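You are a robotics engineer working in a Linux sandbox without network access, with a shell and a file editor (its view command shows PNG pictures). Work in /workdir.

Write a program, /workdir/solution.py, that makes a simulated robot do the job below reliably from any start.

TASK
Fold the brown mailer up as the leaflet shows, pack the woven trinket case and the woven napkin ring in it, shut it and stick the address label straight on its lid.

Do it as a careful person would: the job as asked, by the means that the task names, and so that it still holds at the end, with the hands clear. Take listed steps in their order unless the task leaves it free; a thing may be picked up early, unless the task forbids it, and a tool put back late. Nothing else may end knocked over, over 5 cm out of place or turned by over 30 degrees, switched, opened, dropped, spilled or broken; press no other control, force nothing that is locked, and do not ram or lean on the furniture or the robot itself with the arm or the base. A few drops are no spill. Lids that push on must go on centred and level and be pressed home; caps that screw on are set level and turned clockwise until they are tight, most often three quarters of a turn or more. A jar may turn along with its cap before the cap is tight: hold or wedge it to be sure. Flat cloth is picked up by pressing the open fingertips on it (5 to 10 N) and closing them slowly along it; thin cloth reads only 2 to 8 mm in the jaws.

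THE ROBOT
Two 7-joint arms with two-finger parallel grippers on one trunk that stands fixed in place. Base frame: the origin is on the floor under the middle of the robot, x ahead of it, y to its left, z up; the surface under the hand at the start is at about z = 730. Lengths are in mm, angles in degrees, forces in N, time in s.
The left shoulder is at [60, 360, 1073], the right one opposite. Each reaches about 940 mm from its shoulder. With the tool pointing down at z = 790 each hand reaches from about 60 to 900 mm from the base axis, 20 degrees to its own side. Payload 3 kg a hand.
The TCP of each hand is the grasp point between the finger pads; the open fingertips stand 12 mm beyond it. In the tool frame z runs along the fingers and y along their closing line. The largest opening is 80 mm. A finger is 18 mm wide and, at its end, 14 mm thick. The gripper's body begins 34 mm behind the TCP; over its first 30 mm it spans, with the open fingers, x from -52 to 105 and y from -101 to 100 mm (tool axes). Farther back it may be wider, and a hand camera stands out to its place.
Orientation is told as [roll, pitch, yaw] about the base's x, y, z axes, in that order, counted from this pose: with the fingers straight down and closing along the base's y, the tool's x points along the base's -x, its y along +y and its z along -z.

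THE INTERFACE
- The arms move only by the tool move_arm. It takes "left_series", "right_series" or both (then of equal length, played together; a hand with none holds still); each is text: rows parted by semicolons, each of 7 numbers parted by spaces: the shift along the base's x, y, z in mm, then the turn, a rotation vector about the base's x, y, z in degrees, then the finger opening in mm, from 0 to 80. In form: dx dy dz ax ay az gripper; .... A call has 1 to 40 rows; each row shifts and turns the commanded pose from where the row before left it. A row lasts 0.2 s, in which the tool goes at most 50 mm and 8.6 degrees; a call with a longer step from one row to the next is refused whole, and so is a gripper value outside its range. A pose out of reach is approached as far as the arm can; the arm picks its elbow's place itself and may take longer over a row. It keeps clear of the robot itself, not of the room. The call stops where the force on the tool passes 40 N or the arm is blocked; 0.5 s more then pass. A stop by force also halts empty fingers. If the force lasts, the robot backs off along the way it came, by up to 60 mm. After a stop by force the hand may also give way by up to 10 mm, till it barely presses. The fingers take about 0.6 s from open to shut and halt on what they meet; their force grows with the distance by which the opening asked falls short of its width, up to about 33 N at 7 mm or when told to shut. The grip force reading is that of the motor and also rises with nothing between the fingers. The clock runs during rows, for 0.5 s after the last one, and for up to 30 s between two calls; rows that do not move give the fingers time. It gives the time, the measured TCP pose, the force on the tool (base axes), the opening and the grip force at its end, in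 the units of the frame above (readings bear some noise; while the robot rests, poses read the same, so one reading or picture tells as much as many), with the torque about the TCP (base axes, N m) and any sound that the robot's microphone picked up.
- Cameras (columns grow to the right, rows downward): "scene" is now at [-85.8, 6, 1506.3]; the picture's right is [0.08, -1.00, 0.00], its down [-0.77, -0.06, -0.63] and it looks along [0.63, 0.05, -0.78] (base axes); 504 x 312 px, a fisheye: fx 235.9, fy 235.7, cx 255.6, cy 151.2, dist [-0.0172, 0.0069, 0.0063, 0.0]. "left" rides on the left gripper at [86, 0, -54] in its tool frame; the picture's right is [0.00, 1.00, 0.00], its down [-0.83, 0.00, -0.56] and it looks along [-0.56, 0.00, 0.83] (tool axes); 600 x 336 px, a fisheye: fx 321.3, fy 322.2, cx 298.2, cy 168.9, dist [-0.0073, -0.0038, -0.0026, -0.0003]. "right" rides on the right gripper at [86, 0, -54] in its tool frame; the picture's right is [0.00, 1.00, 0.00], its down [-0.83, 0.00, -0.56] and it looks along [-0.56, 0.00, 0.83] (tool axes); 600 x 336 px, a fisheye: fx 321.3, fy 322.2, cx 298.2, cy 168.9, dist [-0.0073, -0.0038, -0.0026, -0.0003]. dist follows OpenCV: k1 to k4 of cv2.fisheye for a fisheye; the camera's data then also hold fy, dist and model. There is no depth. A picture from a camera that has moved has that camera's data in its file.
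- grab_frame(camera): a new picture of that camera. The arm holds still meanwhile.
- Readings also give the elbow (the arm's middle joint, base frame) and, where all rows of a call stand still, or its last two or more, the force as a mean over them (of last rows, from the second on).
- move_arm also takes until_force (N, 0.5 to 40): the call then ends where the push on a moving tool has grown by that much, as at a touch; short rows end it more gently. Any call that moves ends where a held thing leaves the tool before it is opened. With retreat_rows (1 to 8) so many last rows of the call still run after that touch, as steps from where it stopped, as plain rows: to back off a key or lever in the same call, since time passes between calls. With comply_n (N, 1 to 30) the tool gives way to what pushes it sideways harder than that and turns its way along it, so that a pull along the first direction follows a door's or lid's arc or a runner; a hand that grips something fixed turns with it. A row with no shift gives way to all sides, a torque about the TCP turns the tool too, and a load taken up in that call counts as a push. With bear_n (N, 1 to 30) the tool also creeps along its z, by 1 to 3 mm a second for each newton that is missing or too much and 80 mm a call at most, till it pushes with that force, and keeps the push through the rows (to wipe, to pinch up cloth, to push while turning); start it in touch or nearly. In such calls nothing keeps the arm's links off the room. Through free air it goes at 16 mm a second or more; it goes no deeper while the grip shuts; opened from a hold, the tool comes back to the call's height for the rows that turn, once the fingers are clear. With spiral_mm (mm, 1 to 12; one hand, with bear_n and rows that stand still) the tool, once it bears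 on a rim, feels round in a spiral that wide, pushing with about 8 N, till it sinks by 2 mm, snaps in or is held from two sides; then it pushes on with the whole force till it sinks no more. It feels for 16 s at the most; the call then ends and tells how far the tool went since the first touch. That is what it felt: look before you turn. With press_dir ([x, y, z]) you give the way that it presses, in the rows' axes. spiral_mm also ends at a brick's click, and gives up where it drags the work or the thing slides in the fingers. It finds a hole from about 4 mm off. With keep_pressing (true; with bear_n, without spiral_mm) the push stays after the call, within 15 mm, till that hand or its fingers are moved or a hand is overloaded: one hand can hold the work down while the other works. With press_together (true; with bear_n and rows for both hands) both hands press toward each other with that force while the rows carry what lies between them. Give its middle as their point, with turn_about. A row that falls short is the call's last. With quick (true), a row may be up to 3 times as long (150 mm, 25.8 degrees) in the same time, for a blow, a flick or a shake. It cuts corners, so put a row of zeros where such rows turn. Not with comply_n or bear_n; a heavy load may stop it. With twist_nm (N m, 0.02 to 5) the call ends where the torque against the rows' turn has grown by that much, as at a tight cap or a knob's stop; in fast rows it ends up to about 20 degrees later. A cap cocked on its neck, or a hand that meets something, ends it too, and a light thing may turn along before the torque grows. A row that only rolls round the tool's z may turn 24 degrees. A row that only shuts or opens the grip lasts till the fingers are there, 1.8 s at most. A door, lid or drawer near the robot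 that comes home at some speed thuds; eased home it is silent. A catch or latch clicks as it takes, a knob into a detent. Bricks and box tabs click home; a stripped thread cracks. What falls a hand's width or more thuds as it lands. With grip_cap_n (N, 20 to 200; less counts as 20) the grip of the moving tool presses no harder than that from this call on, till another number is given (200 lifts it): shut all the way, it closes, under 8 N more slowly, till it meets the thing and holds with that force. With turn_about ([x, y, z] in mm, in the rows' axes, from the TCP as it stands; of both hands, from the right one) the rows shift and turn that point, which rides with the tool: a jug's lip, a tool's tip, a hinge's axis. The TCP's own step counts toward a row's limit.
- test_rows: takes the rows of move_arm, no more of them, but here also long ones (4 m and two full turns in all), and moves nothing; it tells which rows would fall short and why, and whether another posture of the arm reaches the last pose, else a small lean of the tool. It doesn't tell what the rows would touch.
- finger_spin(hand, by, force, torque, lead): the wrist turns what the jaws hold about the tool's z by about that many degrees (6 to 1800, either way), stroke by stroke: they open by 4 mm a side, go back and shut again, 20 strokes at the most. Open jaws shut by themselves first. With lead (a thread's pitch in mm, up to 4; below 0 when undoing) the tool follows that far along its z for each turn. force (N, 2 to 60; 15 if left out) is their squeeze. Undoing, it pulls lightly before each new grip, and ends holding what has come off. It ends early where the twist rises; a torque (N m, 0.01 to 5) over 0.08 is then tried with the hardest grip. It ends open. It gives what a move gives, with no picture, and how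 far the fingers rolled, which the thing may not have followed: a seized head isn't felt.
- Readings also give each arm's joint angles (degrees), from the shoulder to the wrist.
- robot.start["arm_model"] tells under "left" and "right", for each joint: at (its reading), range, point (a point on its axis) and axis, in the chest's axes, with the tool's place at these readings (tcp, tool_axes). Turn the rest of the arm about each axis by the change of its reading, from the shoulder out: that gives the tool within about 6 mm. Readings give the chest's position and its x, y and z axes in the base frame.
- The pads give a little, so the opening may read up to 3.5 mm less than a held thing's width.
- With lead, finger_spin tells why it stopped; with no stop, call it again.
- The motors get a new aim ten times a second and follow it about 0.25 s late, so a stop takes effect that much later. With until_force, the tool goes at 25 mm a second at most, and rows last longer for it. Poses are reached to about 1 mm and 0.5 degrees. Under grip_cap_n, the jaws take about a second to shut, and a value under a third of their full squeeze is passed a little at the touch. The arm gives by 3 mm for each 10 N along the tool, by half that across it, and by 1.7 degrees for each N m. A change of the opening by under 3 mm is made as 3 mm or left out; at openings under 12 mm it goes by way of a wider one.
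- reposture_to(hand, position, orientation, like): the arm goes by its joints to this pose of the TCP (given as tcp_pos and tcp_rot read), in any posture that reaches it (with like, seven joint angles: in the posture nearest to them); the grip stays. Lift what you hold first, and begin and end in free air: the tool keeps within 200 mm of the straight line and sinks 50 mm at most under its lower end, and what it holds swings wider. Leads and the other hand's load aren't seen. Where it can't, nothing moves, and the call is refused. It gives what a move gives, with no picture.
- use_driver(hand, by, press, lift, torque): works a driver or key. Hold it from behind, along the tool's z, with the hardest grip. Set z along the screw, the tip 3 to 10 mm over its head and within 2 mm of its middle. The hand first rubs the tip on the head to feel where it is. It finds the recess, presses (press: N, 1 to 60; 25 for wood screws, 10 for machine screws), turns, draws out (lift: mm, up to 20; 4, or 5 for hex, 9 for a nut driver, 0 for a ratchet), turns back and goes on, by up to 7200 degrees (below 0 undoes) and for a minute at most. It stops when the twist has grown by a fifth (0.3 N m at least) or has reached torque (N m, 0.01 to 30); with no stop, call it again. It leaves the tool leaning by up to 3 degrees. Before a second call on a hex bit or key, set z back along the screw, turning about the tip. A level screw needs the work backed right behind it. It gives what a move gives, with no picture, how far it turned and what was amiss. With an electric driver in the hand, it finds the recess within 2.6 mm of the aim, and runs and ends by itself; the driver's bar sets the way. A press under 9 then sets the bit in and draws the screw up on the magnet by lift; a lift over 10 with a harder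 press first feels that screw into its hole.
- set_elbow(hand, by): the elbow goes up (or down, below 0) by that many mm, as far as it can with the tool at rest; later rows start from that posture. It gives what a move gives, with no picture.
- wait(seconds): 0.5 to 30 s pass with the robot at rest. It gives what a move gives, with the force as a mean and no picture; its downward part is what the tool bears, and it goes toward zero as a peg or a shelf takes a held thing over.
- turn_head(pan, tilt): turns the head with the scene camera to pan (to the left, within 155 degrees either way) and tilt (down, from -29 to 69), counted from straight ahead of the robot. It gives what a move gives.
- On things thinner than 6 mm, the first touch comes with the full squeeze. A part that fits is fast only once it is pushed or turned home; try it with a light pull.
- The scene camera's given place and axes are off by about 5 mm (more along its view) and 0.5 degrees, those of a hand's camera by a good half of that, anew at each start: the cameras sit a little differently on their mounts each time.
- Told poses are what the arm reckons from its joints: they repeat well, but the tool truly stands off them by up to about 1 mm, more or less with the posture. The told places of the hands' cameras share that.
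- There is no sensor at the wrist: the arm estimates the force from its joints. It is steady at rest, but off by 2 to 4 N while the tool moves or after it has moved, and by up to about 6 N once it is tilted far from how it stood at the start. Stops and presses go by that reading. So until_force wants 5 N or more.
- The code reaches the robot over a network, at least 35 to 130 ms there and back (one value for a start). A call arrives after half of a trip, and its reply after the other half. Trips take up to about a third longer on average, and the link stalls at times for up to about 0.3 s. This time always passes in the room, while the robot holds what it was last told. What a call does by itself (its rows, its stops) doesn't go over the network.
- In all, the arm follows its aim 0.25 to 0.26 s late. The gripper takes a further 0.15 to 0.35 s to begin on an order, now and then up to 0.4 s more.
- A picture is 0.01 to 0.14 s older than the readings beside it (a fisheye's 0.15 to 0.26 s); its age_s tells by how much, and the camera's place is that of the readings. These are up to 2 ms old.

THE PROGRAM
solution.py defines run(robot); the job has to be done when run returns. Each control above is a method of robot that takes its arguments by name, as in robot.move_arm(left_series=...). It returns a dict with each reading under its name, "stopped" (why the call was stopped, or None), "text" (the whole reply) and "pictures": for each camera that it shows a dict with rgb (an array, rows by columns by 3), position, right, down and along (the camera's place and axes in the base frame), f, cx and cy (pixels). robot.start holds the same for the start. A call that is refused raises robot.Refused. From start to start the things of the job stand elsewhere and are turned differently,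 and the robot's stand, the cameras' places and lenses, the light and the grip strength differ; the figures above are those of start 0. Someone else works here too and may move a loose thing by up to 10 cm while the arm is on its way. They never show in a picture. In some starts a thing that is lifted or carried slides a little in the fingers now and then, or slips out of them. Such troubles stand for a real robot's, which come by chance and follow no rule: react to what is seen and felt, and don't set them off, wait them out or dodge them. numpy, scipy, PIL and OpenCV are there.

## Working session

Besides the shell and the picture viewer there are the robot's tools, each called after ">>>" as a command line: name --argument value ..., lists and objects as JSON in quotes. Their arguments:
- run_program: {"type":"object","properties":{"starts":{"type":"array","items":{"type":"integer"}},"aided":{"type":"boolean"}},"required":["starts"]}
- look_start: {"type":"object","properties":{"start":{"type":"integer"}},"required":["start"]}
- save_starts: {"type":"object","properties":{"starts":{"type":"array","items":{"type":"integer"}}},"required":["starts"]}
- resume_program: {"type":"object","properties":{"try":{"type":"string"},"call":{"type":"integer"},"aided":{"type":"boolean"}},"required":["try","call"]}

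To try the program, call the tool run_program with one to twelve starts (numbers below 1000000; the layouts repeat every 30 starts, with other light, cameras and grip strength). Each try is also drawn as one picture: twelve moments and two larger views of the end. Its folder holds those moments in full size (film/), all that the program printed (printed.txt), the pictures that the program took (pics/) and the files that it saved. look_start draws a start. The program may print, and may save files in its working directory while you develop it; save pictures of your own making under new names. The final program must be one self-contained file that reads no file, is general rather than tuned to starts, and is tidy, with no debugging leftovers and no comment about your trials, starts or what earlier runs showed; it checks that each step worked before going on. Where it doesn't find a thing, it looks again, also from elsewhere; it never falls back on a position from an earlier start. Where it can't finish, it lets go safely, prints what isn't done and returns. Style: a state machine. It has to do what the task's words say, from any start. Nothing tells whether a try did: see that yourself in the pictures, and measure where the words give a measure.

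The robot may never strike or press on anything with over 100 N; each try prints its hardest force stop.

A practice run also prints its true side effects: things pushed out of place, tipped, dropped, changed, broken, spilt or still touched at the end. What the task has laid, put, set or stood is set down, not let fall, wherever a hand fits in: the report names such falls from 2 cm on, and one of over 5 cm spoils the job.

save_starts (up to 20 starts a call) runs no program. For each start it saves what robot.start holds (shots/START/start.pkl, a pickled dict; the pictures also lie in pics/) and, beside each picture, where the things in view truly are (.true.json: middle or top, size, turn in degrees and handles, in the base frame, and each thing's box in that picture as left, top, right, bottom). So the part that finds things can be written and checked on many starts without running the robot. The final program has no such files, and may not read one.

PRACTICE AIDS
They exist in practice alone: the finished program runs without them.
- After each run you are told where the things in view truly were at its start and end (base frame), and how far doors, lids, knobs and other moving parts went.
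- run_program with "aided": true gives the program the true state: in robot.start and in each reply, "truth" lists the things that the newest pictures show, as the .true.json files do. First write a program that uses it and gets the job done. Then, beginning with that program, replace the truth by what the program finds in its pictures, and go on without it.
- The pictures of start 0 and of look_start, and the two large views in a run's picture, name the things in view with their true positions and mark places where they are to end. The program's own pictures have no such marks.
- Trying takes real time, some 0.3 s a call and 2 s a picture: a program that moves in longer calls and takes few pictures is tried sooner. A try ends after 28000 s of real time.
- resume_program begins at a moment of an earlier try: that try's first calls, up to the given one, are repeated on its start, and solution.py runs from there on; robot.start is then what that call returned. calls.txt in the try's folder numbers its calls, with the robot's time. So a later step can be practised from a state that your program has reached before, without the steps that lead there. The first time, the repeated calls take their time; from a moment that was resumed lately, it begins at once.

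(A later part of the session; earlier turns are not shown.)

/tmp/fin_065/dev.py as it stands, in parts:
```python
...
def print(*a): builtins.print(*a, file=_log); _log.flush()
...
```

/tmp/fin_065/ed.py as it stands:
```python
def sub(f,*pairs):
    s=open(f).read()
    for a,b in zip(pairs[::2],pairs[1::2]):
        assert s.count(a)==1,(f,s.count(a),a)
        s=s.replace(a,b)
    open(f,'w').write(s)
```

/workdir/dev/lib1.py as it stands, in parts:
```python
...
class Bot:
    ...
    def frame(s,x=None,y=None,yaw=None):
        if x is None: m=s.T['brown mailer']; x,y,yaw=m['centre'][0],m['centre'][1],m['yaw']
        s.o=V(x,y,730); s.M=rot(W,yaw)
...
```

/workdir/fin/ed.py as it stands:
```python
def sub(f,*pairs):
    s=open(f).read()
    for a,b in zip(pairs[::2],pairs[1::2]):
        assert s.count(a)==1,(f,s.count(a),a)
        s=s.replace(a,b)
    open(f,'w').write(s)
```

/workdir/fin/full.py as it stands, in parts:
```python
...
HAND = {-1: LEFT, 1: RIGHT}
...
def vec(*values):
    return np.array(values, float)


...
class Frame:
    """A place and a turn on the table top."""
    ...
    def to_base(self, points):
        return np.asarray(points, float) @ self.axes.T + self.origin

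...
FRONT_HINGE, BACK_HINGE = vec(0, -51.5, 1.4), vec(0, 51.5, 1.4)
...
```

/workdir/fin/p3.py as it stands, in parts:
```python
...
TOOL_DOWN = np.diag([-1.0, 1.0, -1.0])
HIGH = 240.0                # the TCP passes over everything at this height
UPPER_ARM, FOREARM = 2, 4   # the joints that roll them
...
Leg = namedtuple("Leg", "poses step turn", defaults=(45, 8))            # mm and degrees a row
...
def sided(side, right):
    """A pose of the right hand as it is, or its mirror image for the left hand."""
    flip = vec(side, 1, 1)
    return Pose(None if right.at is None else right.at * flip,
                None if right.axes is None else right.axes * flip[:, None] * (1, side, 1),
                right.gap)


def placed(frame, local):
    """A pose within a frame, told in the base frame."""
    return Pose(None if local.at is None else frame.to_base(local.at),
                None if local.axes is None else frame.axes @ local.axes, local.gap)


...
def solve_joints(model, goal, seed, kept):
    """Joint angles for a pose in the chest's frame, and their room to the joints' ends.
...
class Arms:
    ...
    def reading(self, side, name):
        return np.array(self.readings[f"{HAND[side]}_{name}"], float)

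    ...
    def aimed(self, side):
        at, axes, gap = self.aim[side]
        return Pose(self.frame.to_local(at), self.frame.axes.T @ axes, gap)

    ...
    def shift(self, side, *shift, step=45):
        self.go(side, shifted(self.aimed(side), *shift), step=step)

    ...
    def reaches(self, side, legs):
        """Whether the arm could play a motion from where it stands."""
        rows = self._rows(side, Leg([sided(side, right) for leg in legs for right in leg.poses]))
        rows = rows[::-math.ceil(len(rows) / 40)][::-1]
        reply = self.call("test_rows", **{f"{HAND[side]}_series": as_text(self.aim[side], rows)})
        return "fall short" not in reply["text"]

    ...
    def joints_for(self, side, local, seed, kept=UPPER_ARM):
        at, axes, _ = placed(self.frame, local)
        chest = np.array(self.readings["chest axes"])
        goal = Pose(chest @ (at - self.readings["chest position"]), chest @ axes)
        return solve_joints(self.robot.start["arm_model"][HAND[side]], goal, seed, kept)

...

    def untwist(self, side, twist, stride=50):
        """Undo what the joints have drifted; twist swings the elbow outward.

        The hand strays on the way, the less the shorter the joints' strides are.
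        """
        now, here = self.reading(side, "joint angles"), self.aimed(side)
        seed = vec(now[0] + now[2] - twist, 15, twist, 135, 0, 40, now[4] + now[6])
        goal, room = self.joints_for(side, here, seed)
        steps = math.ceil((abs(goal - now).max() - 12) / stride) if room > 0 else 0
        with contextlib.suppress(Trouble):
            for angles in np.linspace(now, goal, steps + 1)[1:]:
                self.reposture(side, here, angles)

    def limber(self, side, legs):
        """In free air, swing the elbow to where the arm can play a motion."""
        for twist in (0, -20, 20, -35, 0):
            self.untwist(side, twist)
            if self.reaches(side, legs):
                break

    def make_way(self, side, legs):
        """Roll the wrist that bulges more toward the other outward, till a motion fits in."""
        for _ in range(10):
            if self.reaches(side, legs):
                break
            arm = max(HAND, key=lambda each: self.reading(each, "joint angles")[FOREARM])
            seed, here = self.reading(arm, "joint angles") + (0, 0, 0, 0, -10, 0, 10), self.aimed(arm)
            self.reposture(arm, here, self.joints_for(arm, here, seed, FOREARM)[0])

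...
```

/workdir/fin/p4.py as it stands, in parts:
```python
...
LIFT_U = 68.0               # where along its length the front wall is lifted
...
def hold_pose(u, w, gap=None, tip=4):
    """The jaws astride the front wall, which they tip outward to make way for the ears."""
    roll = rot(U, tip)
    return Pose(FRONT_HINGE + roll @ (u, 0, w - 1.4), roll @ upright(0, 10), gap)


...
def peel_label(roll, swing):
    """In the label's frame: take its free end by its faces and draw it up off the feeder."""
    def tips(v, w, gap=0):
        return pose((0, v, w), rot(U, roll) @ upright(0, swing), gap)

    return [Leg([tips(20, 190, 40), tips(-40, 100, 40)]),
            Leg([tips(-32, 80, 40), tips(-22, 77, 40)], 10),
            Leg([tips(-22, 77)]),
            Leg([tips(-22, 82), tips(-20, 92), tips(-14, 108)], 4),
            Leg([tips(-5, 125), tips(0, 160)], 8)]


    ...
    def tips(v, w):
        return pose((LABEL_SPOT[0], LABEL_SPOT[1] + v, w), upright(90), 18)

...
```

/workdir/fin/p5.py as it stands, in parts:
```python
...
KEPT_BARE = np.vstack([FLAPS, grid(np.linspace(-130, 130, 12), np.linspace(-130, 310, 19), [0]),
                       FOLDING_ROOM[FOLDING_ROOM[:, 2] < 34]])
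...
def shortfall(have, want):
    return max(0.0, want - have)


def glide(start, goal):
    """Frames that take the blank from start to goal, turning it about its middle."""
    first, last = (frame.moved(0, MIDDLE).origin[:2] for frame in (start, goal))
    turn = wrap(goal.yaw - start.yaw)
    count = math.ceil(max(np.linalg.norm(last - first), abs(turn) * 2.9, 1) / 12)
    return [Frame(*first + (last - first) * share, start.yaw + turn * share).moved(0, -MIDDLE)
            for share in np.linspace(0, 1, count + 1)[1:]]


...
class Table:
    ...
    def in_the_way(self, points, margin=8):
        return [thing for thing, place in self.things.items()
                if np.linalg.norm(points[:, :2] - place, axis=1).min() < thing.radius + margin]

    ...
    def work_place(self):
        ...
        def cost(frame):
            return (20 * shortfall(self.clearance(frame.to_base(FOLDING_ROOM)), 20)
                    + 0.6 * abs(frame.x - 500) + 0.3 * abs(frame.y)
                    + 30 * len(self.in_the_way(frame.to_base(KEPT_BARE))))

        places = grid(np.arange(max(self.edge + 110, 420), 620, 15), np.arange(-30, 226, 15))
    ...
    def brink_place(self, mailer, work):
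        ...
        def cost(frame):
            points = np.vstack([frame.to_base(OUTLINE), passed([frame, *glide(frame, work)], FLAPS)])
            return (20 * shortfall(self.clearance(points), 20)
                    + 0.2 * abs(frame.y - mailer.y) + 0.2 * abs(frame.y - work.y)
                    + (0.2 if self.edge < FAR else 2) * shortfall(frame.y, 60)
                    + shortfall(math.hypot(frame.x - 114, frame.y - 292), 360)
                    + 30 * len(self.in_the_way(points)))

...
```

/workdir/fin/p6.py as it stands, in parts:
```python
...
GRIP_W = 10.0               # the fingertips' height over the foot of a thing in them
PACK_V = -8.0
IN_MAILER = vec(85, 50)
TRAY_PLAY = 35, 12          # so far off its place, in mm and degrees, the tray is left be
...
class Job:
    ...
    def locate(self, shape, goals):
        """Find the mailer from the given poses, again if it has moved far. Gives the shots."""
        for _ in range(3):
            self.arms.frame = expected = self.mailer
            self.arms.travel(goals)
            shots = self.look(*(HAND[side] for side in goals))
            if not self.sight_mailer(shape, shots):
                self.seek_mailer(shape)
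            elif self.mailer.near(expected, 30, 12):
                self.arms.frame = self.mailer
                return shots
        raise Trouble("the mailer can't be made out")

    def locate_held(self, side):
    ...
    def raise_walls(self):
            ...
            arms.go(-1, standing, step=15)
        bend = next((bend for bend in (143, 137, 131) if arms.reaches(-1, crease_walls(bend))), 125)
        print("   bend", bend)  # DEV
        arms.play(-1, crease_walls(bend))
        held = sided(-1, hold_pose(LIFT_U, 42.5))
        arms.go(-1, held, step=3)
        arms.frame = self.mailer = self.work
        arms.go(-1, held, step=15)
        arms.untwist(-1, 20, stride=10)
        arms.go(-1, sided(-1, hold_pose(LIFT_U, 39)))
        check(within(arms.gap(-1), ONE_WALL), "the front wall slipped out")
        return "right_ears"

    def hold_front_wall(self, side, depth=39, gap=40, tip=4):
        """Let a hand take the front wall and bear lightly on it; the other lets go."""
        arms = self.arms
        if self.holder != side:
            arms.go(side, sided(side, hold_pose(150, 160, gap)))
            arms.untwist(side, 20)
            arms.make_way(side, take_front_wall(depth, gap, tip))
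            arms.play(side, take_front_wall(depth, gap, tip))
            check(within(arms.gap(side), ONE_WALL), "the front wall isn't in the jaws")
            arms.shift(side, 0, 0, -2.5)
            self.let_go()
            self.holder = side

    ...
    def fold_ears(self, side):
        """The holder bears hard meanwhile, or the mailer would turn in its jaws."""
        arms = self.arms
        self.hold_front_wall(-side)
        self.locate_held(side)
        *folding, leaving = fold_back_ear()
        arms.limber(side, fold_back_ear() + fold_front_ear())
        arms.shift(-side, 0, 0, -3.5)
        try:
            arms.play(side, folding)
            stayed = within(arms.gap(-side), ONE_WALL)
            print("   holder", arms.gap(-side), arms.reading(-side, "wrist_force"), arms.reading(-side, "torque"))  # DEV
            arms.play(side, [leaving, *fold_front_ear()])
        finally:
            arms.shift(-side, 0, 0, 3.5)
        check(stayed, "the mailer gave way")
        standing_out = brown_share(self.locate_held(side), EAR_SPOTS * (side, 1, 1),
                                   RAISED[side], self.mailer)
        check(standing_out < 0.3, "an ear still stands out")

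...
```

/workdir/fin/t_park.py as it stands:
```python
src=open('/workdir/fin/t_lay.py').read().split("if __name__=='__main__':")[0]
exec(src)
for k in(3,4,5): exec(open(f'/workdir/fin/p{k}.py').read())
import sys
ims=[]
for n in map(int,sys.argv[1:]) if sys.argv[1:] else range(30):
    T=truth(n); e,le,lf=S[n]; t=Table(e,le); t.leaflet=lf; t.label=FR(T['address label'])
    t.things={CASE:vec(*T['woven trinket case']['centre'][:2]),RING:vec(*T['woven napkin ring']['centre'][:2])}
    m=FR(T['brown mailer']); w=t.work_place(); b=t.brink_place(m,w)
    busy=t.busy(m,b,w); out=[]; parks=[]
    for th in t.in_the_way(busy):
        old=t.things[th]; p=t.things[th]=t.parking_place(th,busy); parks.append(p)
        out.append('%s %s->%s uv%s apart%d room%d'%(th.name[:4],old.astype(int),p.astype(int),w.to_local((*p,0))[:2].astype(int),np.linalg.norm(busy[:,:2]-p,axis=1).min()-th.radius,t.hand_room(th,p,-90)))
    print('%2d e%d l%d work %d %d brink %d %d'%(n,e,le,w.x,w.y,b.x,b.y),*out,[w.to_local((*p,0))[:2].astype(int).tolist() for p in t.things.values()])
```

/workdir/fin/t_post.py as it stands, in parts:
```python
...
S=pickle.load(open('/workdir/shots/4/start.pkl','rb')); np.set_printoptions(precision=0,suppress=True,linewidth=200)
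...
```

```bash
cd /workdir/fin; cat > /tmp/e1.py <<'EOF'
from ed import sub
sub('p3.py', """    def untwist(self, side, twist, stride=50):
        \"\"\"Undo what the joints have drifted; twist swings the elbow outward.

        The hand strays on the way, the less the shorter the joints' strides are.
        \"\"\"
        now, here = self.reading(side, "joint angles"), self.aimed(side)
        seed = vec(now[0] + now[2] - twist, 15, twist, 135, 0, 40, now[4] + now[6])
        goal, room = self.joints_for(side, here, seed)
""", """    def untwist(self, side, twist, stride=50, joint=UPPER_ARM):
        \"\"\"Undo what the joints have drifted, and roll one of them to the angle twist.

        The hand strays on the way, the less the shorter the joints' strides are.
        \"\"\"
        now, here = self.reading(side, "joint angles"), self.aimed(side)
        seed = vec(now[0] + now[2], 15, 0, 135, 0, 40, now[4] + now[6])
        seed[[joint, 0 if joint == UPPER_ARM else 6]] += twist, -twist
        goal, room = self.joints_for(side, here, seed, joint)
""",
"""        for twist in (0, -20, 20, -35, 0):
            self.untwist(side, twist)
            if self.reaches(side, legs):
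                break
""", """        for twist in (0, -20, 20, -35, 0):
            self.untwist(side, twist)
            if self.reaches(side, legs):
                return
        self.make_way(side, legs, strides=3)
""",
"def make_way(self, side, legs):", "def make_way(self, side, legs, strides=8):",
"        for _ in range(10):\n            if self.reaches", "        for _ in range(strides):\n            if self.reaches")
sub('p6.py', "arms.untwist(-1, 20, stride=10)", "arms.untwist(-1, WRIST_OUT, stride=10, joint=FOREARM)",
"            arms.untwist(side, 20)\n", "            arms.untwist(side, WRIST_OUT, joint=FOREARM)\n",
"PACK_V = -8.0\n", "WRIST_OUT = -15.0           # this roll keeps the holder's wrist out of the other hand's way\nPACK_V = -8.0\n",
"""        arms.shift(-side, 0, 0, -3.5)
""", """        dip = np.clip(GIVE * (18 - arms.reading(-side, "wrist_force")[2]), 0.5, 4.5)
        arms.shift(-side, 0, 0, -dip)
""", "arms.shift(-side, 0, 0, 3.5)", "arms.shift(-side, 0, 0, dip)")
sub('p3.py', "HIGH = 240.0 ", "GIVE = 0.3                  # the arm gives by so many mm for each N along the tool\nHIGH = 240.0 ")
sub('p4.py', """    \"\"\"In the label's frame: take its free end by its faces and draw it up off the feeder.\"\"\"
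""", """    \"\"\"In the label's frame: take its free end by its faces and draw it up off the feeder.

    The end sticks to the lower finger at once, so the closing jaws follow its arc.
    \"\"\"
""", """            Leg([tips(-22, 77)]),
            Leg([tips(-22, 82), tips(-20, 92), tips(-14, 108)], 4),
""", """            Leg([tips(*station) for station in closing]),
            Leg([tips(-22, 87), tips(-20, 92), tips(-14, 108)], 4),
""", """    return [Leg([tips(20, 190, 40), tips(-40, 100, 40)]),
""", """    closing = ((-22, 77, 27), (-22, 77, 27), (-23, 78, 20), (-24, 79, 20), (-25, 80, 13),
               (-26, 81, 13), (-26, 82, 0), (-25, 83.5, 0), (-24, 84.5, 0), (-24, 84.5, 0))
    return [Leg([tips(20, 190, 40), tips(-40, 100, 40)]),
""")
sub('p5.py', """                    + 0.6 * abs(frame.x - 500) + 0.3 * abs(frame.y)
                    + 30 * len(self.in_the_way(frame.to_base(KEPT_BARE))))
""", """                    + 0.6 * abs(frame.x - 500) + 0.3 * abs(frame.y) + cramp(frame, 400)
                    + 15 * len(self.in_the_way(frame.to_base(KEPT_BARE))))
""", """                    + shortfall(math.hypot(frame.x - 114, frame.y - 292), 360)
                    + 30 *""", """                    + cramp(frame, 360) + 30 *""",
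"""def glide(start, goal):
""", """def cramp(mailer, reach):
    \"\"\"How much nearer than reach to its shoulder the left hand holds the front wall.\"\"\"
    return shortfall(np.linalg.norm(mailer.to_base(FRONT_HINGE - LIFT_U * U)[:2] - (60, 360)), reach)


def glide(start, goal):
""")
EOF
PYTHONPATH=. python3 /tmp/e1.py; python3 t_park.py | cut -c1-190; cat > /tmp/q2.py <<'EOF'
exec(open('t_post.py').read().split("M={")[0])
for side in(-1,1):
  for x,y in ((495,150),(420,150),(435,225),(455,0),(577,45)):
   for d in (hold_pose(68,42),hold_pose(150,160)):
    f=Frame(x,y,-90); p=placed(f,sided(side,d)); p=p._replace(at=p.at-(0,0,1073))
    print(side,x,y,*solve_joints(S['arm_model'][HAND[side]],p,vec(15,15,0,135,-15,40,-60),FOREARM))
EOF
python3 /tmp/q2.py
```

```text
 0 e337 l588 work 462 0 brink 421 0 trin [421 275]->[537 360] uv[-360   75] apart40 room66 napk [534 216]->[597 220] uv[-220  135] apart28 room76 [[-360, 75], [-220, 135]]
 1 e337 l576 work 492 90 brink 421 60 trin [454 262]->[397 360] uv[-270  -94] apart28 room117 [[-270, -94], [-225, 119]]
 2 e227 l636 work 510 210 brink 320 0 trin [605 314]->[660 420] uv[-210  150] apart31 room25 napk [492 381]->[400 440] uv[-230 -109] apart26 room120 [[-210, 150], [-230, -109]]
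 3 e233 l524 work 510 135 brink 320 0 trin [431 275]->[380 360] uv[-225 -130] apart25 room100 napk [586 223]->[680 320] uv[-185  170] apart28 room69 [[-225, -130], [-185, 170]]
 4 e243 l488 work 495 30 brink 327 -60 napk [515 232]->[640 240] uv[-210  145] apart29 room153 [[-197, -173], [-210, 145]]
 5 e327 l632 work 482 150 brink 411 60 napk [515 342]->[407 440] uv[-290  -74] apart26 room127 [[-227, 127], [-290, -74]]
 6 e331 l588 work 501 105 brink 415 60 trin [609 308]->[651 320] uv[-215  150] apart34 room101 napk [449 258]->[391 360] uv[-255 -109] apart37 room111 [[-215, 150], [-255, -109]]
 7 e389 l628 work 499 105 brink 473 60 trin [650 278]->[729 300] uv[-195  230] apart37 room36 [[-195, 230], [-264, 161]]
 8 e285 l632 work 495 135 brink 369 45 trin [615 271]->[680 320] uv[-185  185] apart27 room40 napk [492 325]->[400 400] uv[-265  -94] apart28 room120 [[-185, 185], [-265, -94]]
 9 e323 l584 work 493 165 brink 407 60 trin [586 332]->[643 380] uv[-215  150] apart34 room100 napk [486 348]->[383 400] uv[-235 -109] apart31 room103 [[-215, 150], [-235, -109]]
10 e227 l572 work 495 150 brink 320 0 trin [566 305]->[640 360] uv[-210  145] apart27 room87 napk [426 247]->[380 380] uv[-230 -114] apart26 room100 [[-210, 145], [-230, -114]]
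11 e333 l576 work 473 120 brink 417 60 trin [639 194]->[713 320] uv[-199  240] apart42 room34 [[-199, 240], [-166, 174]]
12 e321 l572 work 431 30 brink 405 60 trin [654 245]->[681 260] uv[-229  250] apart27 room83 napk [568 240]->[621 300] uv[-270  190] apart28 room33 [[-229, 250], [-270, 190]]
13 e337 l684 work 507 225 brink 421 60 trin [578 342]->[657 420] uv[-195  150] apart24 room103 napk [394 310]->[397 460] uv[-235 -109] apart33 room117 [[-195, 150], [-235, -109]]
14 e293 l584 work 495 165 brink 377 45 trin [676 191]->[680 360] uv[-195  185] apart37 room80 napk [563 184]->[640 420] uv[-255  145] apart32 room35 [[-195, 185], [-255, 145]]
15 e279 l632 work 495 165 brink 363 30 trin [516 403]->[640 400] uv[-235  145] apart30 room88 napk [384 353]->[360 380] uv[-215 -135] apart33 room80 [[-235, 145], [-215, -135]]
16 e333 l576 work 443 30 brink 417 30 trin [489 316]->[513 380] uv[-350   70] apart31 room146 [[-350, 70], [-260, 247]]
17 e275 l632 work 510 210 brink 359 30 trin [578 261]->[680 400] uv[-190  170] apart30 room111 napk [471 399]->[400 440] uv[-230 -109] apart27 room120 [[-190, 170], [-230, -109]]
18 e293 l624 work 495 180 brink 377 45 trin [529 282]->[640 400] uv[-220  145] apart33 room121 napk [748 223]->[720 360] uv[-180  225] apart25 room43 [[-220, 145], [-180, 225]]
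19 e289 l544 work 510 90 brink 373 45 trin [623 129]->[680 280] uv[-190  170] apart30 room65 napk [674  37]->[680 340] uv[-250  170] apart56 room27 [[-190, 170], [-250, 170]]
20 e321 l580 work 491 75 brink 405 60 trin [440 251]->[381 340] uv[-265 -109] apart32 room101 [[-265, -109], [-227, 204]]
21 e325 l480 work 495 105 brink 409 60 trin [464 148]->[385 360] uv[-255 -109] apart34 room105 napk [624 256]->[645 300] uv[-195  150] apart27 room211 [[-255, -109], [-195, 150]]
22 e279 l696 work 435 225 brink 363 45 napk [618 302]->[660 420] uv[-195  225] apart40 room44 [[-185, 144], [-195, 225]]
23 e287 l628 work 510 210 brink 371 60 trin [546 373]->[660 480] uv[-270  150] apart34 room37 napk [648 365]->[720 400] uv[-190  210] apart34 room31 [[-270, 150], [-190, 210]]
24 e467 l532 work 577 45 brink 551 60 trin [659 304]->[727 320] uv[-275  150] apart34 room33 napk [707 210]->[707 380] uv[-335  130] apart34 room28 [[-275, 150], [-335, 130]]
25 e225 l572 work 495 180 brink 320 0 napk [530 282]->[640 400] uv[-220  145] apart35 room47 [[-210, -132], [-220, 145]]
26 e323 l476 work 493 30 brink 407 30 trin [703 146]->[703 220] uv[-190  210] apart32 room131 napk [410 136]->[403 300] uv[-270  -89] apart27 room123 [[-190, 210], [-270, -89]]
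27 e339 l584 work 494 135 brink 423 60 napk [396 272]->[399 400] uv[-265  -94] apart28 room119 [[-196, 150], [-265, -94]]
28 e225 l524 work 495 120 brink 320 0 trin [560 168]->[660 320] uv[-200  165] apart37 room83 napk [417 141]->[360 340] uv[-220 -135] apart25 room80 [[-200, 165], [-220, -135]]
29 e231 l632 work 510 210 brink 320 0 trin [553 268]->[680 400] uv[-190  170] apart30 room81 napk [464 394]->[400 440] uv[-230 -109] apart26 room120 [[-190, 170], [-230, -109]]
-1 495 150 [-12.  22.  23. 156. -17.  -2. -64.] 18.270595678222946
-1 495 150 [ 66. -19. -67. 163. -20.  22. -72.] 10.955468720603696
-1 420 150 [ -0.  18.  12. 166. -30. -11. -50.] 7.5950709635795794
-1 420 150 [ -19.  -26.   38.  173.   52.   31. -119.] 0.6567279898628035
-1 435 225 [-24.  18.  20. 167. -32.  -8. -63.] 7.163393896980587
-1 435 225 [ 47. -38. -71. 170. -49.  34. -66.] 3.718060473848105
-1 455 0 [ 21.  24.  14. 150. -16.  -2. -42.] 24.366776899867283
-1 455 0 [ 89. -14. -65. 162. -19.  17. -48.] 11.655795172080863
-1 577 45 [  3.  31.  20. 135. -15.   9. -56.] 38.961046439447614
-1 577 45 [-52.  16.  67. 145. -15.  23. -63.] 28.972238835436723
1 495 150 [ 33.  35.  13. 124. -15.  12. -32.] 44.61563489468113
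1 495 150 [ -6.  15.  47. 140. -15.  21. -38.] 33.73099433381397
1 420 150 [ 42.  30.  10. 134. -15.   6. -25.] 38.94202287542442
1 420 150 [-23.   9.  69. 150. -16.  17. -30.] 23.816524763237346
1 435 225 [ 46.  37.  10. 119. -15.  14. -22.] 46.72503909415748
1 435 225 [ 16.  15.  36. 137. -15.  21. -26.] 36.72560093251662
1 455 0 [ 21.  24.  14. 150. -16.  -2. -42.] 24.37519344021971
1 455 0 [ 89. -14. -65. 162. -19.  17. -48.] 11.679981852381628
1 577 45 [ 15.  35.  18. 126. -15.  12. -47.] 45.29150883652394
1 577 45 [-26.  17.  52. 139. -15.  23. -53.] 35.338995143532706
```

```bash
cd /workdir/fin; cat > /tmp/e1.py <<'EOF'
from ed import sub
sub('p6.py', "            arms.untwist(side, WRIST_OUT, joint=FOREARM)\n", "            arms.untwist(side, 20)\n",
"""        self.arms.frame = self.mailer
        for dv in (0, -30):
""", """        self.arms.frame = self.mailer
        self.arms.untwist(-side, WRIST_OUT, stride=10, joint=FOREARM)
        for dv in (0, -30):
""")
EOF
PYTHONPATH=. python3 /tmp/e1.py; ./mk "" 1; cat > S <<'EOF'
#!/bin/bash
cd /workdir; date; for d in runs/$1_*; do echo "## $d"; grep -E "^(TROUBLE|END|[a-z_]+: |Not done|The mailer|Traceback)|leant|passed its limit|other arm" $d/log.txt | sed -E 's/ (back|front|[LR](back|front)Ear|[LR]outer|[LR]inner)=[0-9]+//g; s/ (leaflet|feeder)\[[^]]*\]//g; s/\(the readings.*//' | cut -c1-${2:-230}; done
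EOF
chmod +x S
```

```text
(no output)
```

>>> run_program --starts '[62,63,52,35,36,37]' --aided true

```text
start 62: the program ran to its end; ended at 616 s after 346 calls; force stops 0; side effects: none; picture: runs/085_start62/film.png
truly, at the start (base frame, mm): brown mailer middle [386.0, -5.0, 731.0], turned -50.0 degrees; woven trinket case middle [605.0, 313.0, 741.0], turned 91.0 degrees; brown mailer inside top [389.0, -3.0, 733.0], turned -50.0 degrees; woven napkin ring middle [492.0, 381.0, 740.0], turned 28.0 degrees; address label middle [525.0, -267.0, 805.0], turned -61.0 degrees; label feeder middle [563.0, -246.0, 767.0], turned -61.0 degrees; brown mailer right inner wall middle [506.0, -146.0, 731.0], turned to -0.0 degrees (shut 90.0, open 0.0); brown mailer right wall top middle [485.0, -122.0, 731.0], turned to -0.0 degrees (shut 90.0, open 0.0); leaflet middle [773.0, 57.0, 863.0], turned -91.0 degrees; brown mailer right back ear middle [518.0, -40.0, 731.0], turned to 0.0 degrees (shut 90.0, open 0.0); brown mailer tuck flap middle [563.0, 146.0, 731.0], turned to -0.0 degrees (shut 90.0, open 0.0); brown mailer right outer wall middle [465.0, -98.0, 731.0], turned to -0.0 degrees (shut 90.0, open 0.0); brown mailer left lid wing middle [440.0, 176.0, 731.0], turned to 0.0 degrees (shut 90.0, open 0.0); brown mailer right lid wing middle [573.0, 20.0, 731.0], turned to 0.0 degrees (shut 90.0, open 0.0); brown mailer right front ear middle [399.0, -142.0, 731.0], turned to -0.0 degrees (shut 90.0, open 0.0); brown mailer lid middle [506.0, 98.0, 731.0], turned to -0.0 degrees (shut 90.0, open 0.0)
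truly, at the end (base frame, mm): brown mailer middle [519.0, 236.0, 731.0], turned -89.0 degrees; address label middle [525.0, -267.0, 805.0], turned -61.0 degrees; brown mailer front wall middle [468.0, 234.0, 760.0], turned to 89.3 degrees (shut 90.0, open 0.0); brown mailer tuck flap middle [471.0, 235.0, 759.0], turned to 88.1 degrees (shut 90.0, open 0.0); brown mailer lid middle [520.0, 236.0, 786.0], turned to 91.5 degrees (shut 90.0, open 0.0); brown mailer left wall top middle [518.0, 326.0, 789.0], turned to 87.0 degrees (shut 90.0, open 0.0); brown mailer left front ear middle [488.0, 325.0, 759.0], turned to 89.4 degrees (shut 90.0, open 0.0); brown mailer left lid wing middle [519.0, 317.0, 766.0], turned to 90.8 degrees (shut 90.0, open 0.0); brown mailer left inner wall middle [518.0, 322.0, 761.0], turned to 92.3 degrees (shut 90.0, open 0.0); brown mailer right wall top middle [521.0, 145.0, 788.0], turned to 91.4 degrees (shut 90.0, open 0.0); brown mailer left outer wall middle [518.0, 329.0, 760.0], turned to 89.5 degrees (shut 90.0, open 0.0); brown mailer right lid wing middle [522.0, 153.0, 765.0], turned to 88.9 degrees (shut 90.0, open 0.0); brown mailer right inner wall middle [521.0, 149.0, 761.0], turned to 87.8 degrees (shut 90.0, open 0.0); brown mailer back wall middle [570.0, 237.0, 760.0], turned to 91.2 degrees (shut 90.0, open 0.0); brown mailer right outer wall middle [521.0, 142.0, 760.0], turned to 89.5 degrees (shut 90.0, open 0.0); label feeder middle [563.0, -246.0, 767.0], turned -61.0 degrees
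truly, parts that move: brown mailer right inner wall turns from 90 (shut) to 0 (open) degrees: -0 at the start, -0 to 110.1 on the way, 87.8 at the end; brown mailer right wall top turns from 90 (shut) to 0 (open) degrees: -0 at the start, -0 to 97.9 on the way, 91.4 at the end; brown mailer right back ear turns from 90 (shut) to 0 (open) degrees: 0 at the start, -0.1 to 147.2 on the way, 89.4 at the end; brown mailer tuck flap turns from 90 (shut) to 0 (open) degrees: -0 at the start, -0.2 to 127 on the way, 88.1 at the end; brown mailer right outer wall turns from 90 (shut) to 0 (open) degrees: -0 at the start, -0 to 90.5 on the way, 89.5 at the end; brown mailer left lid wing turns from 90 (shut) to 0 (open) degrees: 0 at the start, -1.1 to 172 on the way, 90.8 at the end; brown mailer right lid wing turns from 90 (shut) to 0 (open) degrees: 0 at the start, 0 to 172 on the way, 88.9 at the end; brown mailer right front ear turns from 90 (shut) to 0 (open) degrees: -0 at the start, -0 to 155.6 on the way, 89.4 at the end

start 63: the program ran to its end; ended at 649 s after 377 calls; force stops 0; side effects: none; picture: runs/085_start63/film.png
truly, at the start (base frame, mm): brown mailer middle [368.0, -38.0, 731.0], turned -101.0 degrees; woven trinket case middle [431.0, 275.0, 741.0], turned 37.0 degrees; brown mailer inside top [372.0, -39.0, 733.0], turned -101.0 degrees; woven napkin ring middle [586.0, 223.0, 740.0], turned -129.0 degrees; address label middle [477.0, -337.0, 805.0], turned -108.0 degrees; label feeder middle [518.0, -350.0, 767.0], turned -108.0 degrees; brown mailer right lid wing middle [505.0, -170.0, 731.0], turned to 0.0 degrees (shut 90.0, open 0.0); brown mailer tuck flap middle [597.0, -83.0, 731.0], turned to -0.0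 degrees (shut 90.0, open 0.0); brown mailer right back ear middle [424.0, -164.0, 731.0], turned to 0.0 degrees (shut 90.0, open 0.0); leaflet middle [791.0, -52.0, 863.0], turned -96.0 degrees; brown mailer lid middle [524.0, -69.0, 731.0], turned to -0.0 degrees (shut 90.0, open 0.0); brown mailer left inner wall middle [404.0, 143.0, 731.0], turned to -0.0 degrees (shut 90.0, open 0.0); brown mailer left lid wing middle [544.0, 32.0, 731.0], turned to 0.0 degrees (shut 90.0, open 0.0); brown mailer back wall middle [447.0, -54.0, 731.0], turned to -0.0 degrees (shut 90.0, open 0.0); brown mailer right inner wall middle [333.0, -220.0, 731.0], turned to -0.0 degrees (shut 90.0, open 0.0); brown mailer right wall top middle [339.0, -189.0, 731.0], turned to -0.0 degrees (shut 90.0, open 0.0)
truly, at the end (base frame, mm): address label middle [529.0, 119.0, 788.0], turned -90.0 degrees; label feeder middle [518.0, -350.0, 767.0], turned -108.0 degrees; brown mailer left wall top middle [524.0, 233.0, 789.0], turned to 83.3 degrees (shut 90.0, open 0.0); brown mailer left outer wall middle [524.0, 237.0, 760.0], turned to 89.5 degrees (shut 90.0, open 0.0); brown mailer left inner wall middle [524.0, 230.0, 762.0], turned to 96.0 degrees (shut 90.0, open 0.0); brown mailer lid middle [524.0, 143.0, 786.0], turned to 91.5 degrees (shut 90.0, open 0.0); brown mailer front wall middle [472.0, 144.0, 760.0], turned to 89.3 degrees (shut 90.0, open 0.0); brown mailer tuck flap middle [475.0, 143.0, 759.0], turned to 88.0 degrees (shut 90.0, open 0.0); brown mailer back wall middle [574.0, 143.0, 760.0], turned to 91.1 degrees (shut 90.0, open 0.0)
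truly, parts that move: brown mailer right lid wing turns from 90 (shut) to 0 (open) degrees: 0 at the start, -1.1 to 172 on the way, 97.1 at the end; brown mailer tuck flap turns from 90 (shut) to 0 (open) degrees: -0 at the start, -0 to 127.8 on the way, 88 at the end; brown mailer right back ear turns from 90 (shut) to 0 (open) degrees: 0 at the start, 0 to 147.5 on the way, 89.5 at the end; brown mailer lid turns from 90 (shut) to 0 (open) degrees: -0 at the start, -1.5 to 91.5 on the way, 91.5 at the end; brown mailer left inner wall turns from 90 (shut) to 0 (open) degrees: -0 at the start, -0 to 120.1 on the way, 96 at the end; brown mailer left lid wing turns from 90 (shut) to 0 (open) degrees: 0 at the start, -0.4 to 172 on the way, 91.5 at the end; brown mailer back wall turns from 90 (shut) to 0 (open) degrees: -0 at the start, -0 to 138.7 on the way, 91.1 at the end; brown mailer right inner wall turns from 90 (shut) to 0 (open) degrees: -0 at the start, -0 to 111.2 on the way, 86.5 at the end

start 52: the program ran to its end; ended at 357 s after 205 calls; force stops 1, the hardest at 40 N; side effects: order box front is still touched; order box right inner is still touched; picture: runs/085_start52/film.png
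truly, at the start (base frame, mm): brown mailer middle [379.0, 125.0, 731.0], turned -85.0 degrees; woven trinket case middle [579.0, 410.0, 741.0], turned -10.0 degrees; brown mailer inside top [383.0, 126.0, 733.0], turned -85.0 degrees; woven napkin ring middle [618.0, 302.0, 740.0], turned -169.0 degrees; address label middle [494.0, -205.0, 805.0], turned -109.0 degrees; leaflet middle [839.0, 14.0, 863.0], turned -85.0 degrees; brown mailer left inner wall middle [364.0, 309.0, 731.0], turned to -0.0 degrees (shut 90.0, open 0.0); brown mailer left wall top middle [366.0, 279.0, 731.0], turned to -0.0 degrees (shut 90.0, open 0.0); brown mailer right lid wing middle [545.0, 36.0, 731.0], turned to 0.0 degrees (shut 90.0, open 0.0); brown mailer left outer wall middle [369.0, 247.0, 731.0], turned to -0.0 degrees (shut 90.0, open 0.0); brown mailer left back ear middle [448.0, 244.0, 731.0], turned to 0.0 degrees (shut 90.0, open 0.0); brown mailer tuck flap middle [611.0, 144.0, 731.0], turned to -0.0 degrees (shut 90.0, open 0.0); brown mailer left front ear middle [291.0, 231.0, 731.0], turned to -0.0 degrees (shut 90.0, open 0.0); brown mailer left lid wing middle [528.0, 240.0, 731.0], turned to 0.0 degrees (shut 90.0, open 0.0); label feeder middle [535.0, -219.0, 767.0], turned -109.0 degrees; brown mailer lid middle [536.0, 138.0, 731.0], turned to -0.0 degrees (shut 90.0, open 0.0)
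truly, at the end (base frame, mm): brown mailer middle [437.0, 227.0, 732.0], turned -90.0 degrees; woven trinket case middle [579.0, 410.0, 741.0], turned -10.0 degrees; brown mailer inside top [441.0, 227.0, 733.0], turned -90.0 degrees; address label middle [494.0, -205.0, 805.0], turned -109.0 degrees; brown mailer left front ear middle [406.0, 316.0, 760.0], turned to 89.4 degrees (shut 90.0, open 0.0); brown mailer right inner wall middle [438.0, 157.0, 813.0], turned to 30.4 degrees (shut 90.0, open 0.0); brown mailer right wall top middle [438.0, 135.0, 792.0], turned to 19.6 degrees (shut 90.0, open 0.0); brown mailer left inner wall middle [437.0, 313.0, 761.0], turned to 88.3 degrees (shut 90.0, open 0.0); brown mailer left outer wall middle [436.0, 320.0, 760.0], turned to 89.5 degrees (shut 90.0, open 0.0); brown mailer left wall top middle [436.0, 317.0, 788.0], turned to 91.0 degrees (shut 90.0, open 0.0); brown mailer right lid wing middle [491.0, 124.0, 839.0], turned to 0.8 degrees (shut 90.0, open 0.0); brown mailer front wall middle [384.0, 226.0, 760.0], turned to 86.6 degrees (shut 90.0, open 0.0); brown mailer right outer wall middle [438.0, 133.0, 760.0], turned to 90.3 degrees (shut 90.0, open 0.0); brown mailer right front ear middle [407.0, 136.0, 760.0], turned to 89.8 degrees (shut 90.0, open 0.0); brown mailer right back ear middle [468.0, 137.0, 759.0], turned to 89.8 degrees (shut 90.0, open 0.0); brown mailer left back ear middle [466.0, 317.0, 759.0], turned to 89.4 degrees (shut 90.0, open 0.0)
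truly, parts that move: brown mailer left inner wall turns from 90 (shut) to 0 (open) degrees: -0 at the start, -0 to 120 on the way, 88.3 at the end; brown mailer left wall top turns from 90 (shut) to 0 (open) degrees: -0 at the start, -0 to 91.2 on the way, 91 at the end; brown mailer right lid wing turns from 90 (shut) to 0 (open) degrees: 0 at the start, 0 to 1 on the way, 0.8 at the end; brown mailer left outer wall turns from 90 (shut) to 0 (open) degrees: -0 at the start, -2.5 to 90.5 on the way, 89.5 at the end; brown mailer left back ear turns from 90 (shut) to 0 (open) degrees: 0 at the start, -1.5 to 148.4 on the way, 89.4 at the end; brown mailer tuck flap turns from 90 (shut) to 0 (open) degrees: -0 at the start, -0 to -0 on the way, 0 at the end; brown mailer left front ear turns from 90 (shut) to 0 (open) degrees: -0 at the start, -0 to 151 on the way, 89.4 at the end; brown mailer left lid wing turns from 90 (shut) to 0 (open) degrees: 0 at the start, -0.4 to 0.2 on the way, -0.4 at the end

start 35: the program ran to its end; ended at 640 s after 365 calls; force stops 0; side effects: none; picture: runs/085_start35/film.png
truly, at the start (base frame, mm): brown mailer middle [484.0, 20.0, 731.0], turned -114.0 degrees; woven trinket case middle [609.0, 377.0, 741.0], turned -122.0 degrees; brown mailer inside top [487.0, 18.0, 733.0], turned -114.0 degrees; woven napkin ring middle [515.0, 342.0, 740.0], turned 43.0 degrees; address label middle [628.0, -257.0, 805.0], turned -77.0 degrees; brown mailer left inner wall middle [560.0, 188.0, 731.0], turned to -0.0 degrees (shut 90.0, open 0.0); brown mailer left front ear middle [458.0, 154.0, 731.0], turned to -0.0 degrees (shut 90.0, open 0.0); brown mailer left wall top middle [547.0, 160.0,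 731.0], turned to -0.0 degrees (shut 90.0, open 0.0); label feeder middle [670.0, -247.0, 767.0], turned -77.0 degrees; brown mailer left outer wall middle [534.0, 131.0, 731.0], turned to -0.0 degrees (shut 90.0, open 0.0); brown mailer right lid wing middle [586.0, -139.0, 731.0], turned to 0.0 degrees (shut 90.0, open 0.0); brown mailer tuck flap middle [696.0, -76.0, 731.0], turned to -0.0 degrees (shut 90.0, open 0.0); brown mailer lid middle [628.0, -45.0, 731.0], turned to -0.0 degrees (shut 90.0, open 0.0); brown mailer right back ear middle [509.0, -115.0, 731.0], turned to 0.0 degrees (shut 90.0, open 0.0); brown mailer back wall middle [557.0, -13.0, 731.0], turned to -0.0 degrees (shut 90.0, open 0.0); brown mailer left back ear middle [602.0, 90.0, 731.0], turned to 0.0 degrees (shut 90.0, open 0.0)
truly, at the end (base frame, mm): address label middle [503.0, 142.0, 788.0], turned -90.0 degrees; brown mailer left wall top middle [504.0, 255.0, 789.0], turned to 88.9 degrees (shut 90.0, open 0.0); brown mailer left outer wall middle [504.0, 258.0, 760.0], turned to 89.5 degrees (shut 90.0, open 0.0); brown mailer left inner wall middle [504.0, 251.0, 761.0], turned to 90.4 degrees (shut 90.0, open 0.0); label feeder middle [670.0, -247.0, 767.0], turned -77.0 degrees; brown mailer lid middle [504.0, 164.0, 786.0], turned to 91.5 degrees (shut 90.0, open 0.0); brown mailer back wall middle [554.0, 164.0, 760.0], turned to 91.2 degrees (shut 90.0, open 0.0); brown mailer front wall middle [452.0, 165.0, 760.0], turned to 89.3 degrees (shut 90.0, open 0.0); brown mailer tuck flap middle [455.0, 165.0, 759.0], turned to 88.0 degrees (shut 90.0, open 0.0); brown mailer right wall top middle [503.0, 74.0, 788.0], turned to 91.6 degrees (shut 90.0, open 0.0); brown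 mailer right inner wall middle [503.0, 78.0, 761.0], turned to 87.7 degrees (shut 90.0, open 0.0)
truly, parts that move: brown mailer left inner wall turns from 90 (shut) to 0 (open) degrees: -0 at the start, -0 to 115.9 on the way, 90.4 at the end; brown mailer left front ear turns from 90 (shut) to 0 (open) degrees: -0 at the start, -0 to 154.1 on the way, 89.4 at the end; brown mailer left wall top turns from 90 (shut) to 0 (open) degrees: -0 at the start, -0 to 89.7 on the way, 88.9 at the end; brown mailer left outer wall turns from 90 (shut) to 0 (open) degrees: -0 at the start, -2.6 to 90.5 on the way, 89.5 at the end; brown mailer right lid wing turns from 90 (shut) to 0 (open) degrees: 0 at the start, -0.7 to 172 on the way, 97.1 at the end; brown mailer tuck flap turns from 90 (shut) to 0 (open) degrees: -0 at the start, -0 to 125.6 on the way, 88 at the end; brown mailer lid turns from 90 (shut) to 0 (open) degrees: -0 at the start, -1.4 to 91.5 on the way, 91.5 at the end; brown mailer right back ear turns from 90 (shut) to 0 (open) degrees: 0 at the start, -0.4 to 147 on the way, 89.4 at the end

start 36: the program ran to its end; ended at 656 s after 366 calls; force stops 0; side effects: none; picture: runs/085_start36/film.png
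truly, at the start (base frame, mm): brown mailer middle [512.0, 32.0, 731.0], turned -102.0 degrees; woven trinket case middle [609.0, 308.0, 741.0], turned -114.0 degrees; brown mailer inside top [516.0, 31.0, 733.0], turned -102.0 degrees; woven napkin ring middle [449.0, 258.0, 740.0], turned 131.0 degrees; address label middle [588.0, -306.0, 805.0], turned -97.0 degrees; brown mailer right back ear middle [565.0, -94.0, 731.0], turned to 0.0 degrees (shut 90.0, open 0.0); brown mailer right lid wing middle [646.0, -102.0, 731.0], turned to 0.0 degrees (shut 90.0, open 0.0); brown mailer right wall top middle [480.0, -119.0, 731.0], turned to -0.0 degrees (shut 90.0, open 0.0); brown mailer right outer wall middle [486.0, -88.0, 731.0], turned to -0.0 degrees (shut 90.0, open 0.0); brown mailer right inner wall middle [473.0, -149.0, 731.0], turned to -0.0 degrees (shut 90.0, open 0.0); label feeder middle [631.0, -311.0, 767.0], turned -97.0 degrees; brown mailer left inner wall middle [550.0, 213.0, 731.0], turned to -0.0 degrees (shut 90.0, open 0.0); brown mailer back wall middle [590.0, 15.0, 731.0], turned to -0.0 degrees (shut 90.0, open 0.0); brown mailer lid middle [667.0, -1.0, 731.0], turned to -0.0 degrees (shut 90.0, open 0.0); brown mailer left wall top middle [544.0, 182.0, 731.0], turned to -0.0 degrees (shut 90.0, open 0.0); brown mailer right front ear middle [411.0, -62.0, 731.0], turned to -0.0 degrees (shut 90.0, open 0.0)
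truly, at the end (base frame, mm): address label middle [491.0, 88.0, 788.0], turned -90.0 degrees; label feeder middle [631.0, -311.0, 767.0], turned -97.0 degrees; brown mailer left wall top middle [491.0, 203.0, 789.0], turned to 87.3 degrees (shut 90.0, open 0.0); brown mailer left outer wall middle [491.0, 207.0, 760.0], turned to 89.5 degrees (shut 90.0, open 0.0); brown mailer left inner wall middle [491.0, 199.0, 761.0], turned to 92.0 degrees (shut 90.0, open 0.0); brown mailer lid middle [492.0, 113.0, 786.0], turned to 91.5 degrees (shut 90.0, open 0.0); brown mailer back wall middle [542.0, 113.0, 760.0], turned to 91.2 degrees (shut 90.0, open 0.0); brown mailer tuck flap middle [442.0, 113.0, 759.0], turned to 88.0 degrees (shut 90.0, open 0.0); brown mailer front wall middle [439.0, 113.0, 760.0], turned to 89.3 degrees (shut 90.0, open 0.0)
truly, parts that move: brown mailer right back ear turns from 90 (shut) to 0 (open) degrees: 0 at the start, 0 to 148.1 on the way, 89.4 at the end; brown mailer right lid wing turns from 90 (shut) to 0 (open) degrees: 0 at the start, -1 to 172 on the way, 91.5 at the end; brown mailer right wall top turns from 90 (shut) to 0 (open) degrees: -0 at the start, -0 to 97.9 on the way, 91.6 at the end; brown mailer right outer wall turns from 90 (shut) to 0 (open) degrees: -0 at the start, -0 to 90.5 on the way, 89.5 at the end; brown mailer right inner wall turns from 90 (shut) to 0 (open) degrees: -0 at the start, -0 to 111 on the way, 87.7 at the end; brown mailer left inner wall turns from 90 (shut) to 0 (open) degrees: -0 at the start, -0 to 118.8 on the way, 92 at the end; brown mailer back wall turns from 90 (shut) to 0 (open) degrees: -0 at the start, -0 to 138.9 on the way, 91.2 at the end; brown mailer lid turns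 from 90 (shut) to 0 (open) degrees: -0 at the start, -2.3 to 91.5 on the way, 91.5 at the end

start 37: the program ran to its end; ended at 572 s after 349 calls; force stops 0; side effects: order label is still touched; picture: runs/085_start37/film.png
truly, at the start (base frame, mm): brown mailer middle [469.0, -28.0, 731.0], turned -87.0 degrees; woven trinket case middle [650.0, 278.0, 741.0], turned 180.0 degrees; brown mailer inside top [473.0, -27.0, 733.0], turned -87.0 degrees; woven napkin ring middle [660.0, 369.0, 740.0], turned 125.0 degrees; address label middle [711.0, -253.0, 805.0], turned -53.0 degrees; label feeder middle [745.0, -227.0, 767.0], turned -53.0 degrees; brown mailer right lid wing middle [634.0, -121.0, 731.0], turned to 0.0 degrees (shut 90.0, open 0.0); brown mailer right back ear middle [554.0, -135.0, 731.0], turned to 0.0 degrees (shut 90.0, open 0.0); brown mailer right inner wall middle [480.0, -212.0, 731.0], turned to 0.0 degrees (shut 90.0, open 0.0); brown mailer right wall top middle [478.0, -181.0, 731.0], turned to -0.0 degrees (shut 90.0, open 0.0); brown mailer right outer wall middle [476.0, -149.0, 731.0], turned to -0.0 degrees (shut 90.0, open 0.0); brown mailer lid middle [627.0, -19.0, 731.0], turned to -0.0 degrees (shut 90.0, open 0.0); brown mailer back wall middle [549.0, -23.0, 731.0], turned to -0.0 degrees (shut 90.0, open 0.0); brown mailer tuck flap middle [702.0, -15.0, 731.0], turned to -0.0 degrees (shut 90.0, open 0.0); brown mailer left inner wall middle [459.0, 157.0, 731.0], turned to 0.0 degrees (shut 90.0, open 0.0); brown mailer right front ear middle [397.0, -144.0, 731.0], turned to -0.0 degrees (shut 90.0, open 0.0)
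truly, at the end (base frame, mm): address label middle [727.0, -241.0, 899.0], turned -53.0 degrees; brown mailer left wall top middle [487.0, 191.0, 789.0], turned to 87.7 degrees (shut 90.0, open 0.0); label feeder middle [745.0, -227.0, 767.0], turned -53.0 degrees; brown mailer left back ear middle [516.0, 190.0, 758.0], turned to 89.5 degrees (shut 90.0, open 0.0); brown mailer left lid wing middle [488.0, 183.0, 766.0], turned to 91.0 degrees (shut 90.0, open 0.0); brown mailer left outer wall middle [487.0, 195.0, 760.0], turned to 89.5 degrees (shut 90.0, open 0.0); brown mailer left inner wall middle [487.0, 188.0, 761.0], turned to 91.6 degrees (shut 90.0, open 0.0); brown mailer back wall middle [535.0, 99.0, 760.0], turned to 91.2 degrees (shut 90.0, open 0.0); brown mailer lid middle [484.0, 101.0, 786.0], turned to 91.5 degrees (shut 90.0, open 0.0); brown mailer front wall middle [432.0, 103.0, 760.0], turned to 89.3 degrees (shut 90.0, open 0.0); brown mailer right wall top middle [480.0, 11.0, 788.0], turned to 92.1 degrees (shut 90.0, open 0.0); brown mailer right inner wall middle [480.0, 15.0, 761.0], turned to 87.1 degrees (shut 90.0, open 0.0); brown mailer right outer wall middle [480.0, 8.0, 760.0], turned to 89.5 degrees (shut 90.0, open 0.0); leaflet middle [889.0, 112.0, 863.0], turned -82.0 degrees
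truly, parts that move: brown mailer right lid wing turns from 90 (shut) to 0 (open) degrees: 0 at the start, -0.5 to 172 on the way, 88.9 at the end; brown mailer right back ear turns from 90 (shut) to 0 (open) degrees: 0 at the start, -0.1 to 148.6 on the way, 89.5 at the end; brown mailer right inner wall turns from 90 (shut) to 0 (open) degrees: 0 at the start, 0 to 109.8 on the way, 87.1 at the end; brown mailer right wall top turns from 90 (shut) to 0 (open) degrees: -0 at the start, -0 to 98 on the way, 92.1 at the end; brown mailer right outer wall turns from 90 (shut) to 0 (open) degrees: -0 at the start, -0 to 90.5 on the way, 89.5 at the end; brown mailer lid turns from 90 (shut) to 0 (open) degrees: -0 at the start, -1.6 to 91.5 on the way, 91.5 at the end; brown mailer back wall turns from 90 (shut) to 0 (open) degrees: -0 at the start, -0 to 138.5 on the way, 91.2 at the end; brown mailer tuck flap turns from 90 (shut) to 0 (open) degrees: -0 at the start, -0 to 130.9 on the way, 88.1 at the end
```

```bash
cd /workdir; fin/S 085
```

```text
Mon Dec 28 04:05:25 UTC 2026
## runs/085_start35
The mailer is packed and labelled.
END t640 label[503,142,788,-90,3] mailer[503,164,731,-91,0] Lwing=92 Ltop=89 lid=92 Rwing=97 Rtop=92 tuck=88 ring[495,119,743,44,0] case[493,195,744,-135,0]
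## runs/085_start36
The mailer is packed and labelled.
END t656 label[491,88,788,-90,3] mailer[491,113,731,-90,0] Lwing=92 Ltop=87 lid=92 Rwing=92 Rtop=92 tuck=88 ring[480,64,743,129,0] case[478,144,744,-112,0]
## runs/085_start37
TROUBLE stick_label reposture_to was refused: it found no way there; nothing moved
END t572 label[727,-241,899,-53,46] mailer[484,101,731,-92,0] Lwing=91 Ltop=88 lid=92 Rwing=89 Rtop=92 tuck=88 ring[476,50,743,128,0] case[475,132,744,-137,0]
## runs/085_start52
202 t357 fold_side r[99,-10,93] g49.8 F[0,0,1] | Rtop=20 !! stopped in row 6 (left hand): the force on the tool passed its limit at 40 N 
TROUBLE right_wall stopped in row 6 (left hand): the force on the tool passed its limit at 40 N 
END t357 label[494,-205,805,-109,0] mailer[437,227,732,-89,0] Ltop=91 Rtop=20 ring[660,419,740,-159,0] case[579,410,741,-10,0]
## runs/085_start62
TROUBLE shut_lid out of reach, approached as far as the arm can: row 5 (row 5: joint 5, 6 at its end (1 is at the shoulder); short by 11.0 mm and 1.0
END t616 label[525,-267,805,-61,0] mailer[519,236,731,-89,0] Lwing=91 Ltop=87 lid=92 Rwing=89 Rtop=91 tuck=88 ring[512,180,743,43,0] case[510,264,744,92,0]
## runs/085_start63
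The mailer is packed and labelled.
END t648 label[529,119,788,-90,3] mailer[523,143,731,-90,0] Lwing=92 Ltop=83 lid=92 Rwing=97 Rtop=93 tuck=88 ring[518,95,743,-112,0] case[512,174,744,39,0]
```

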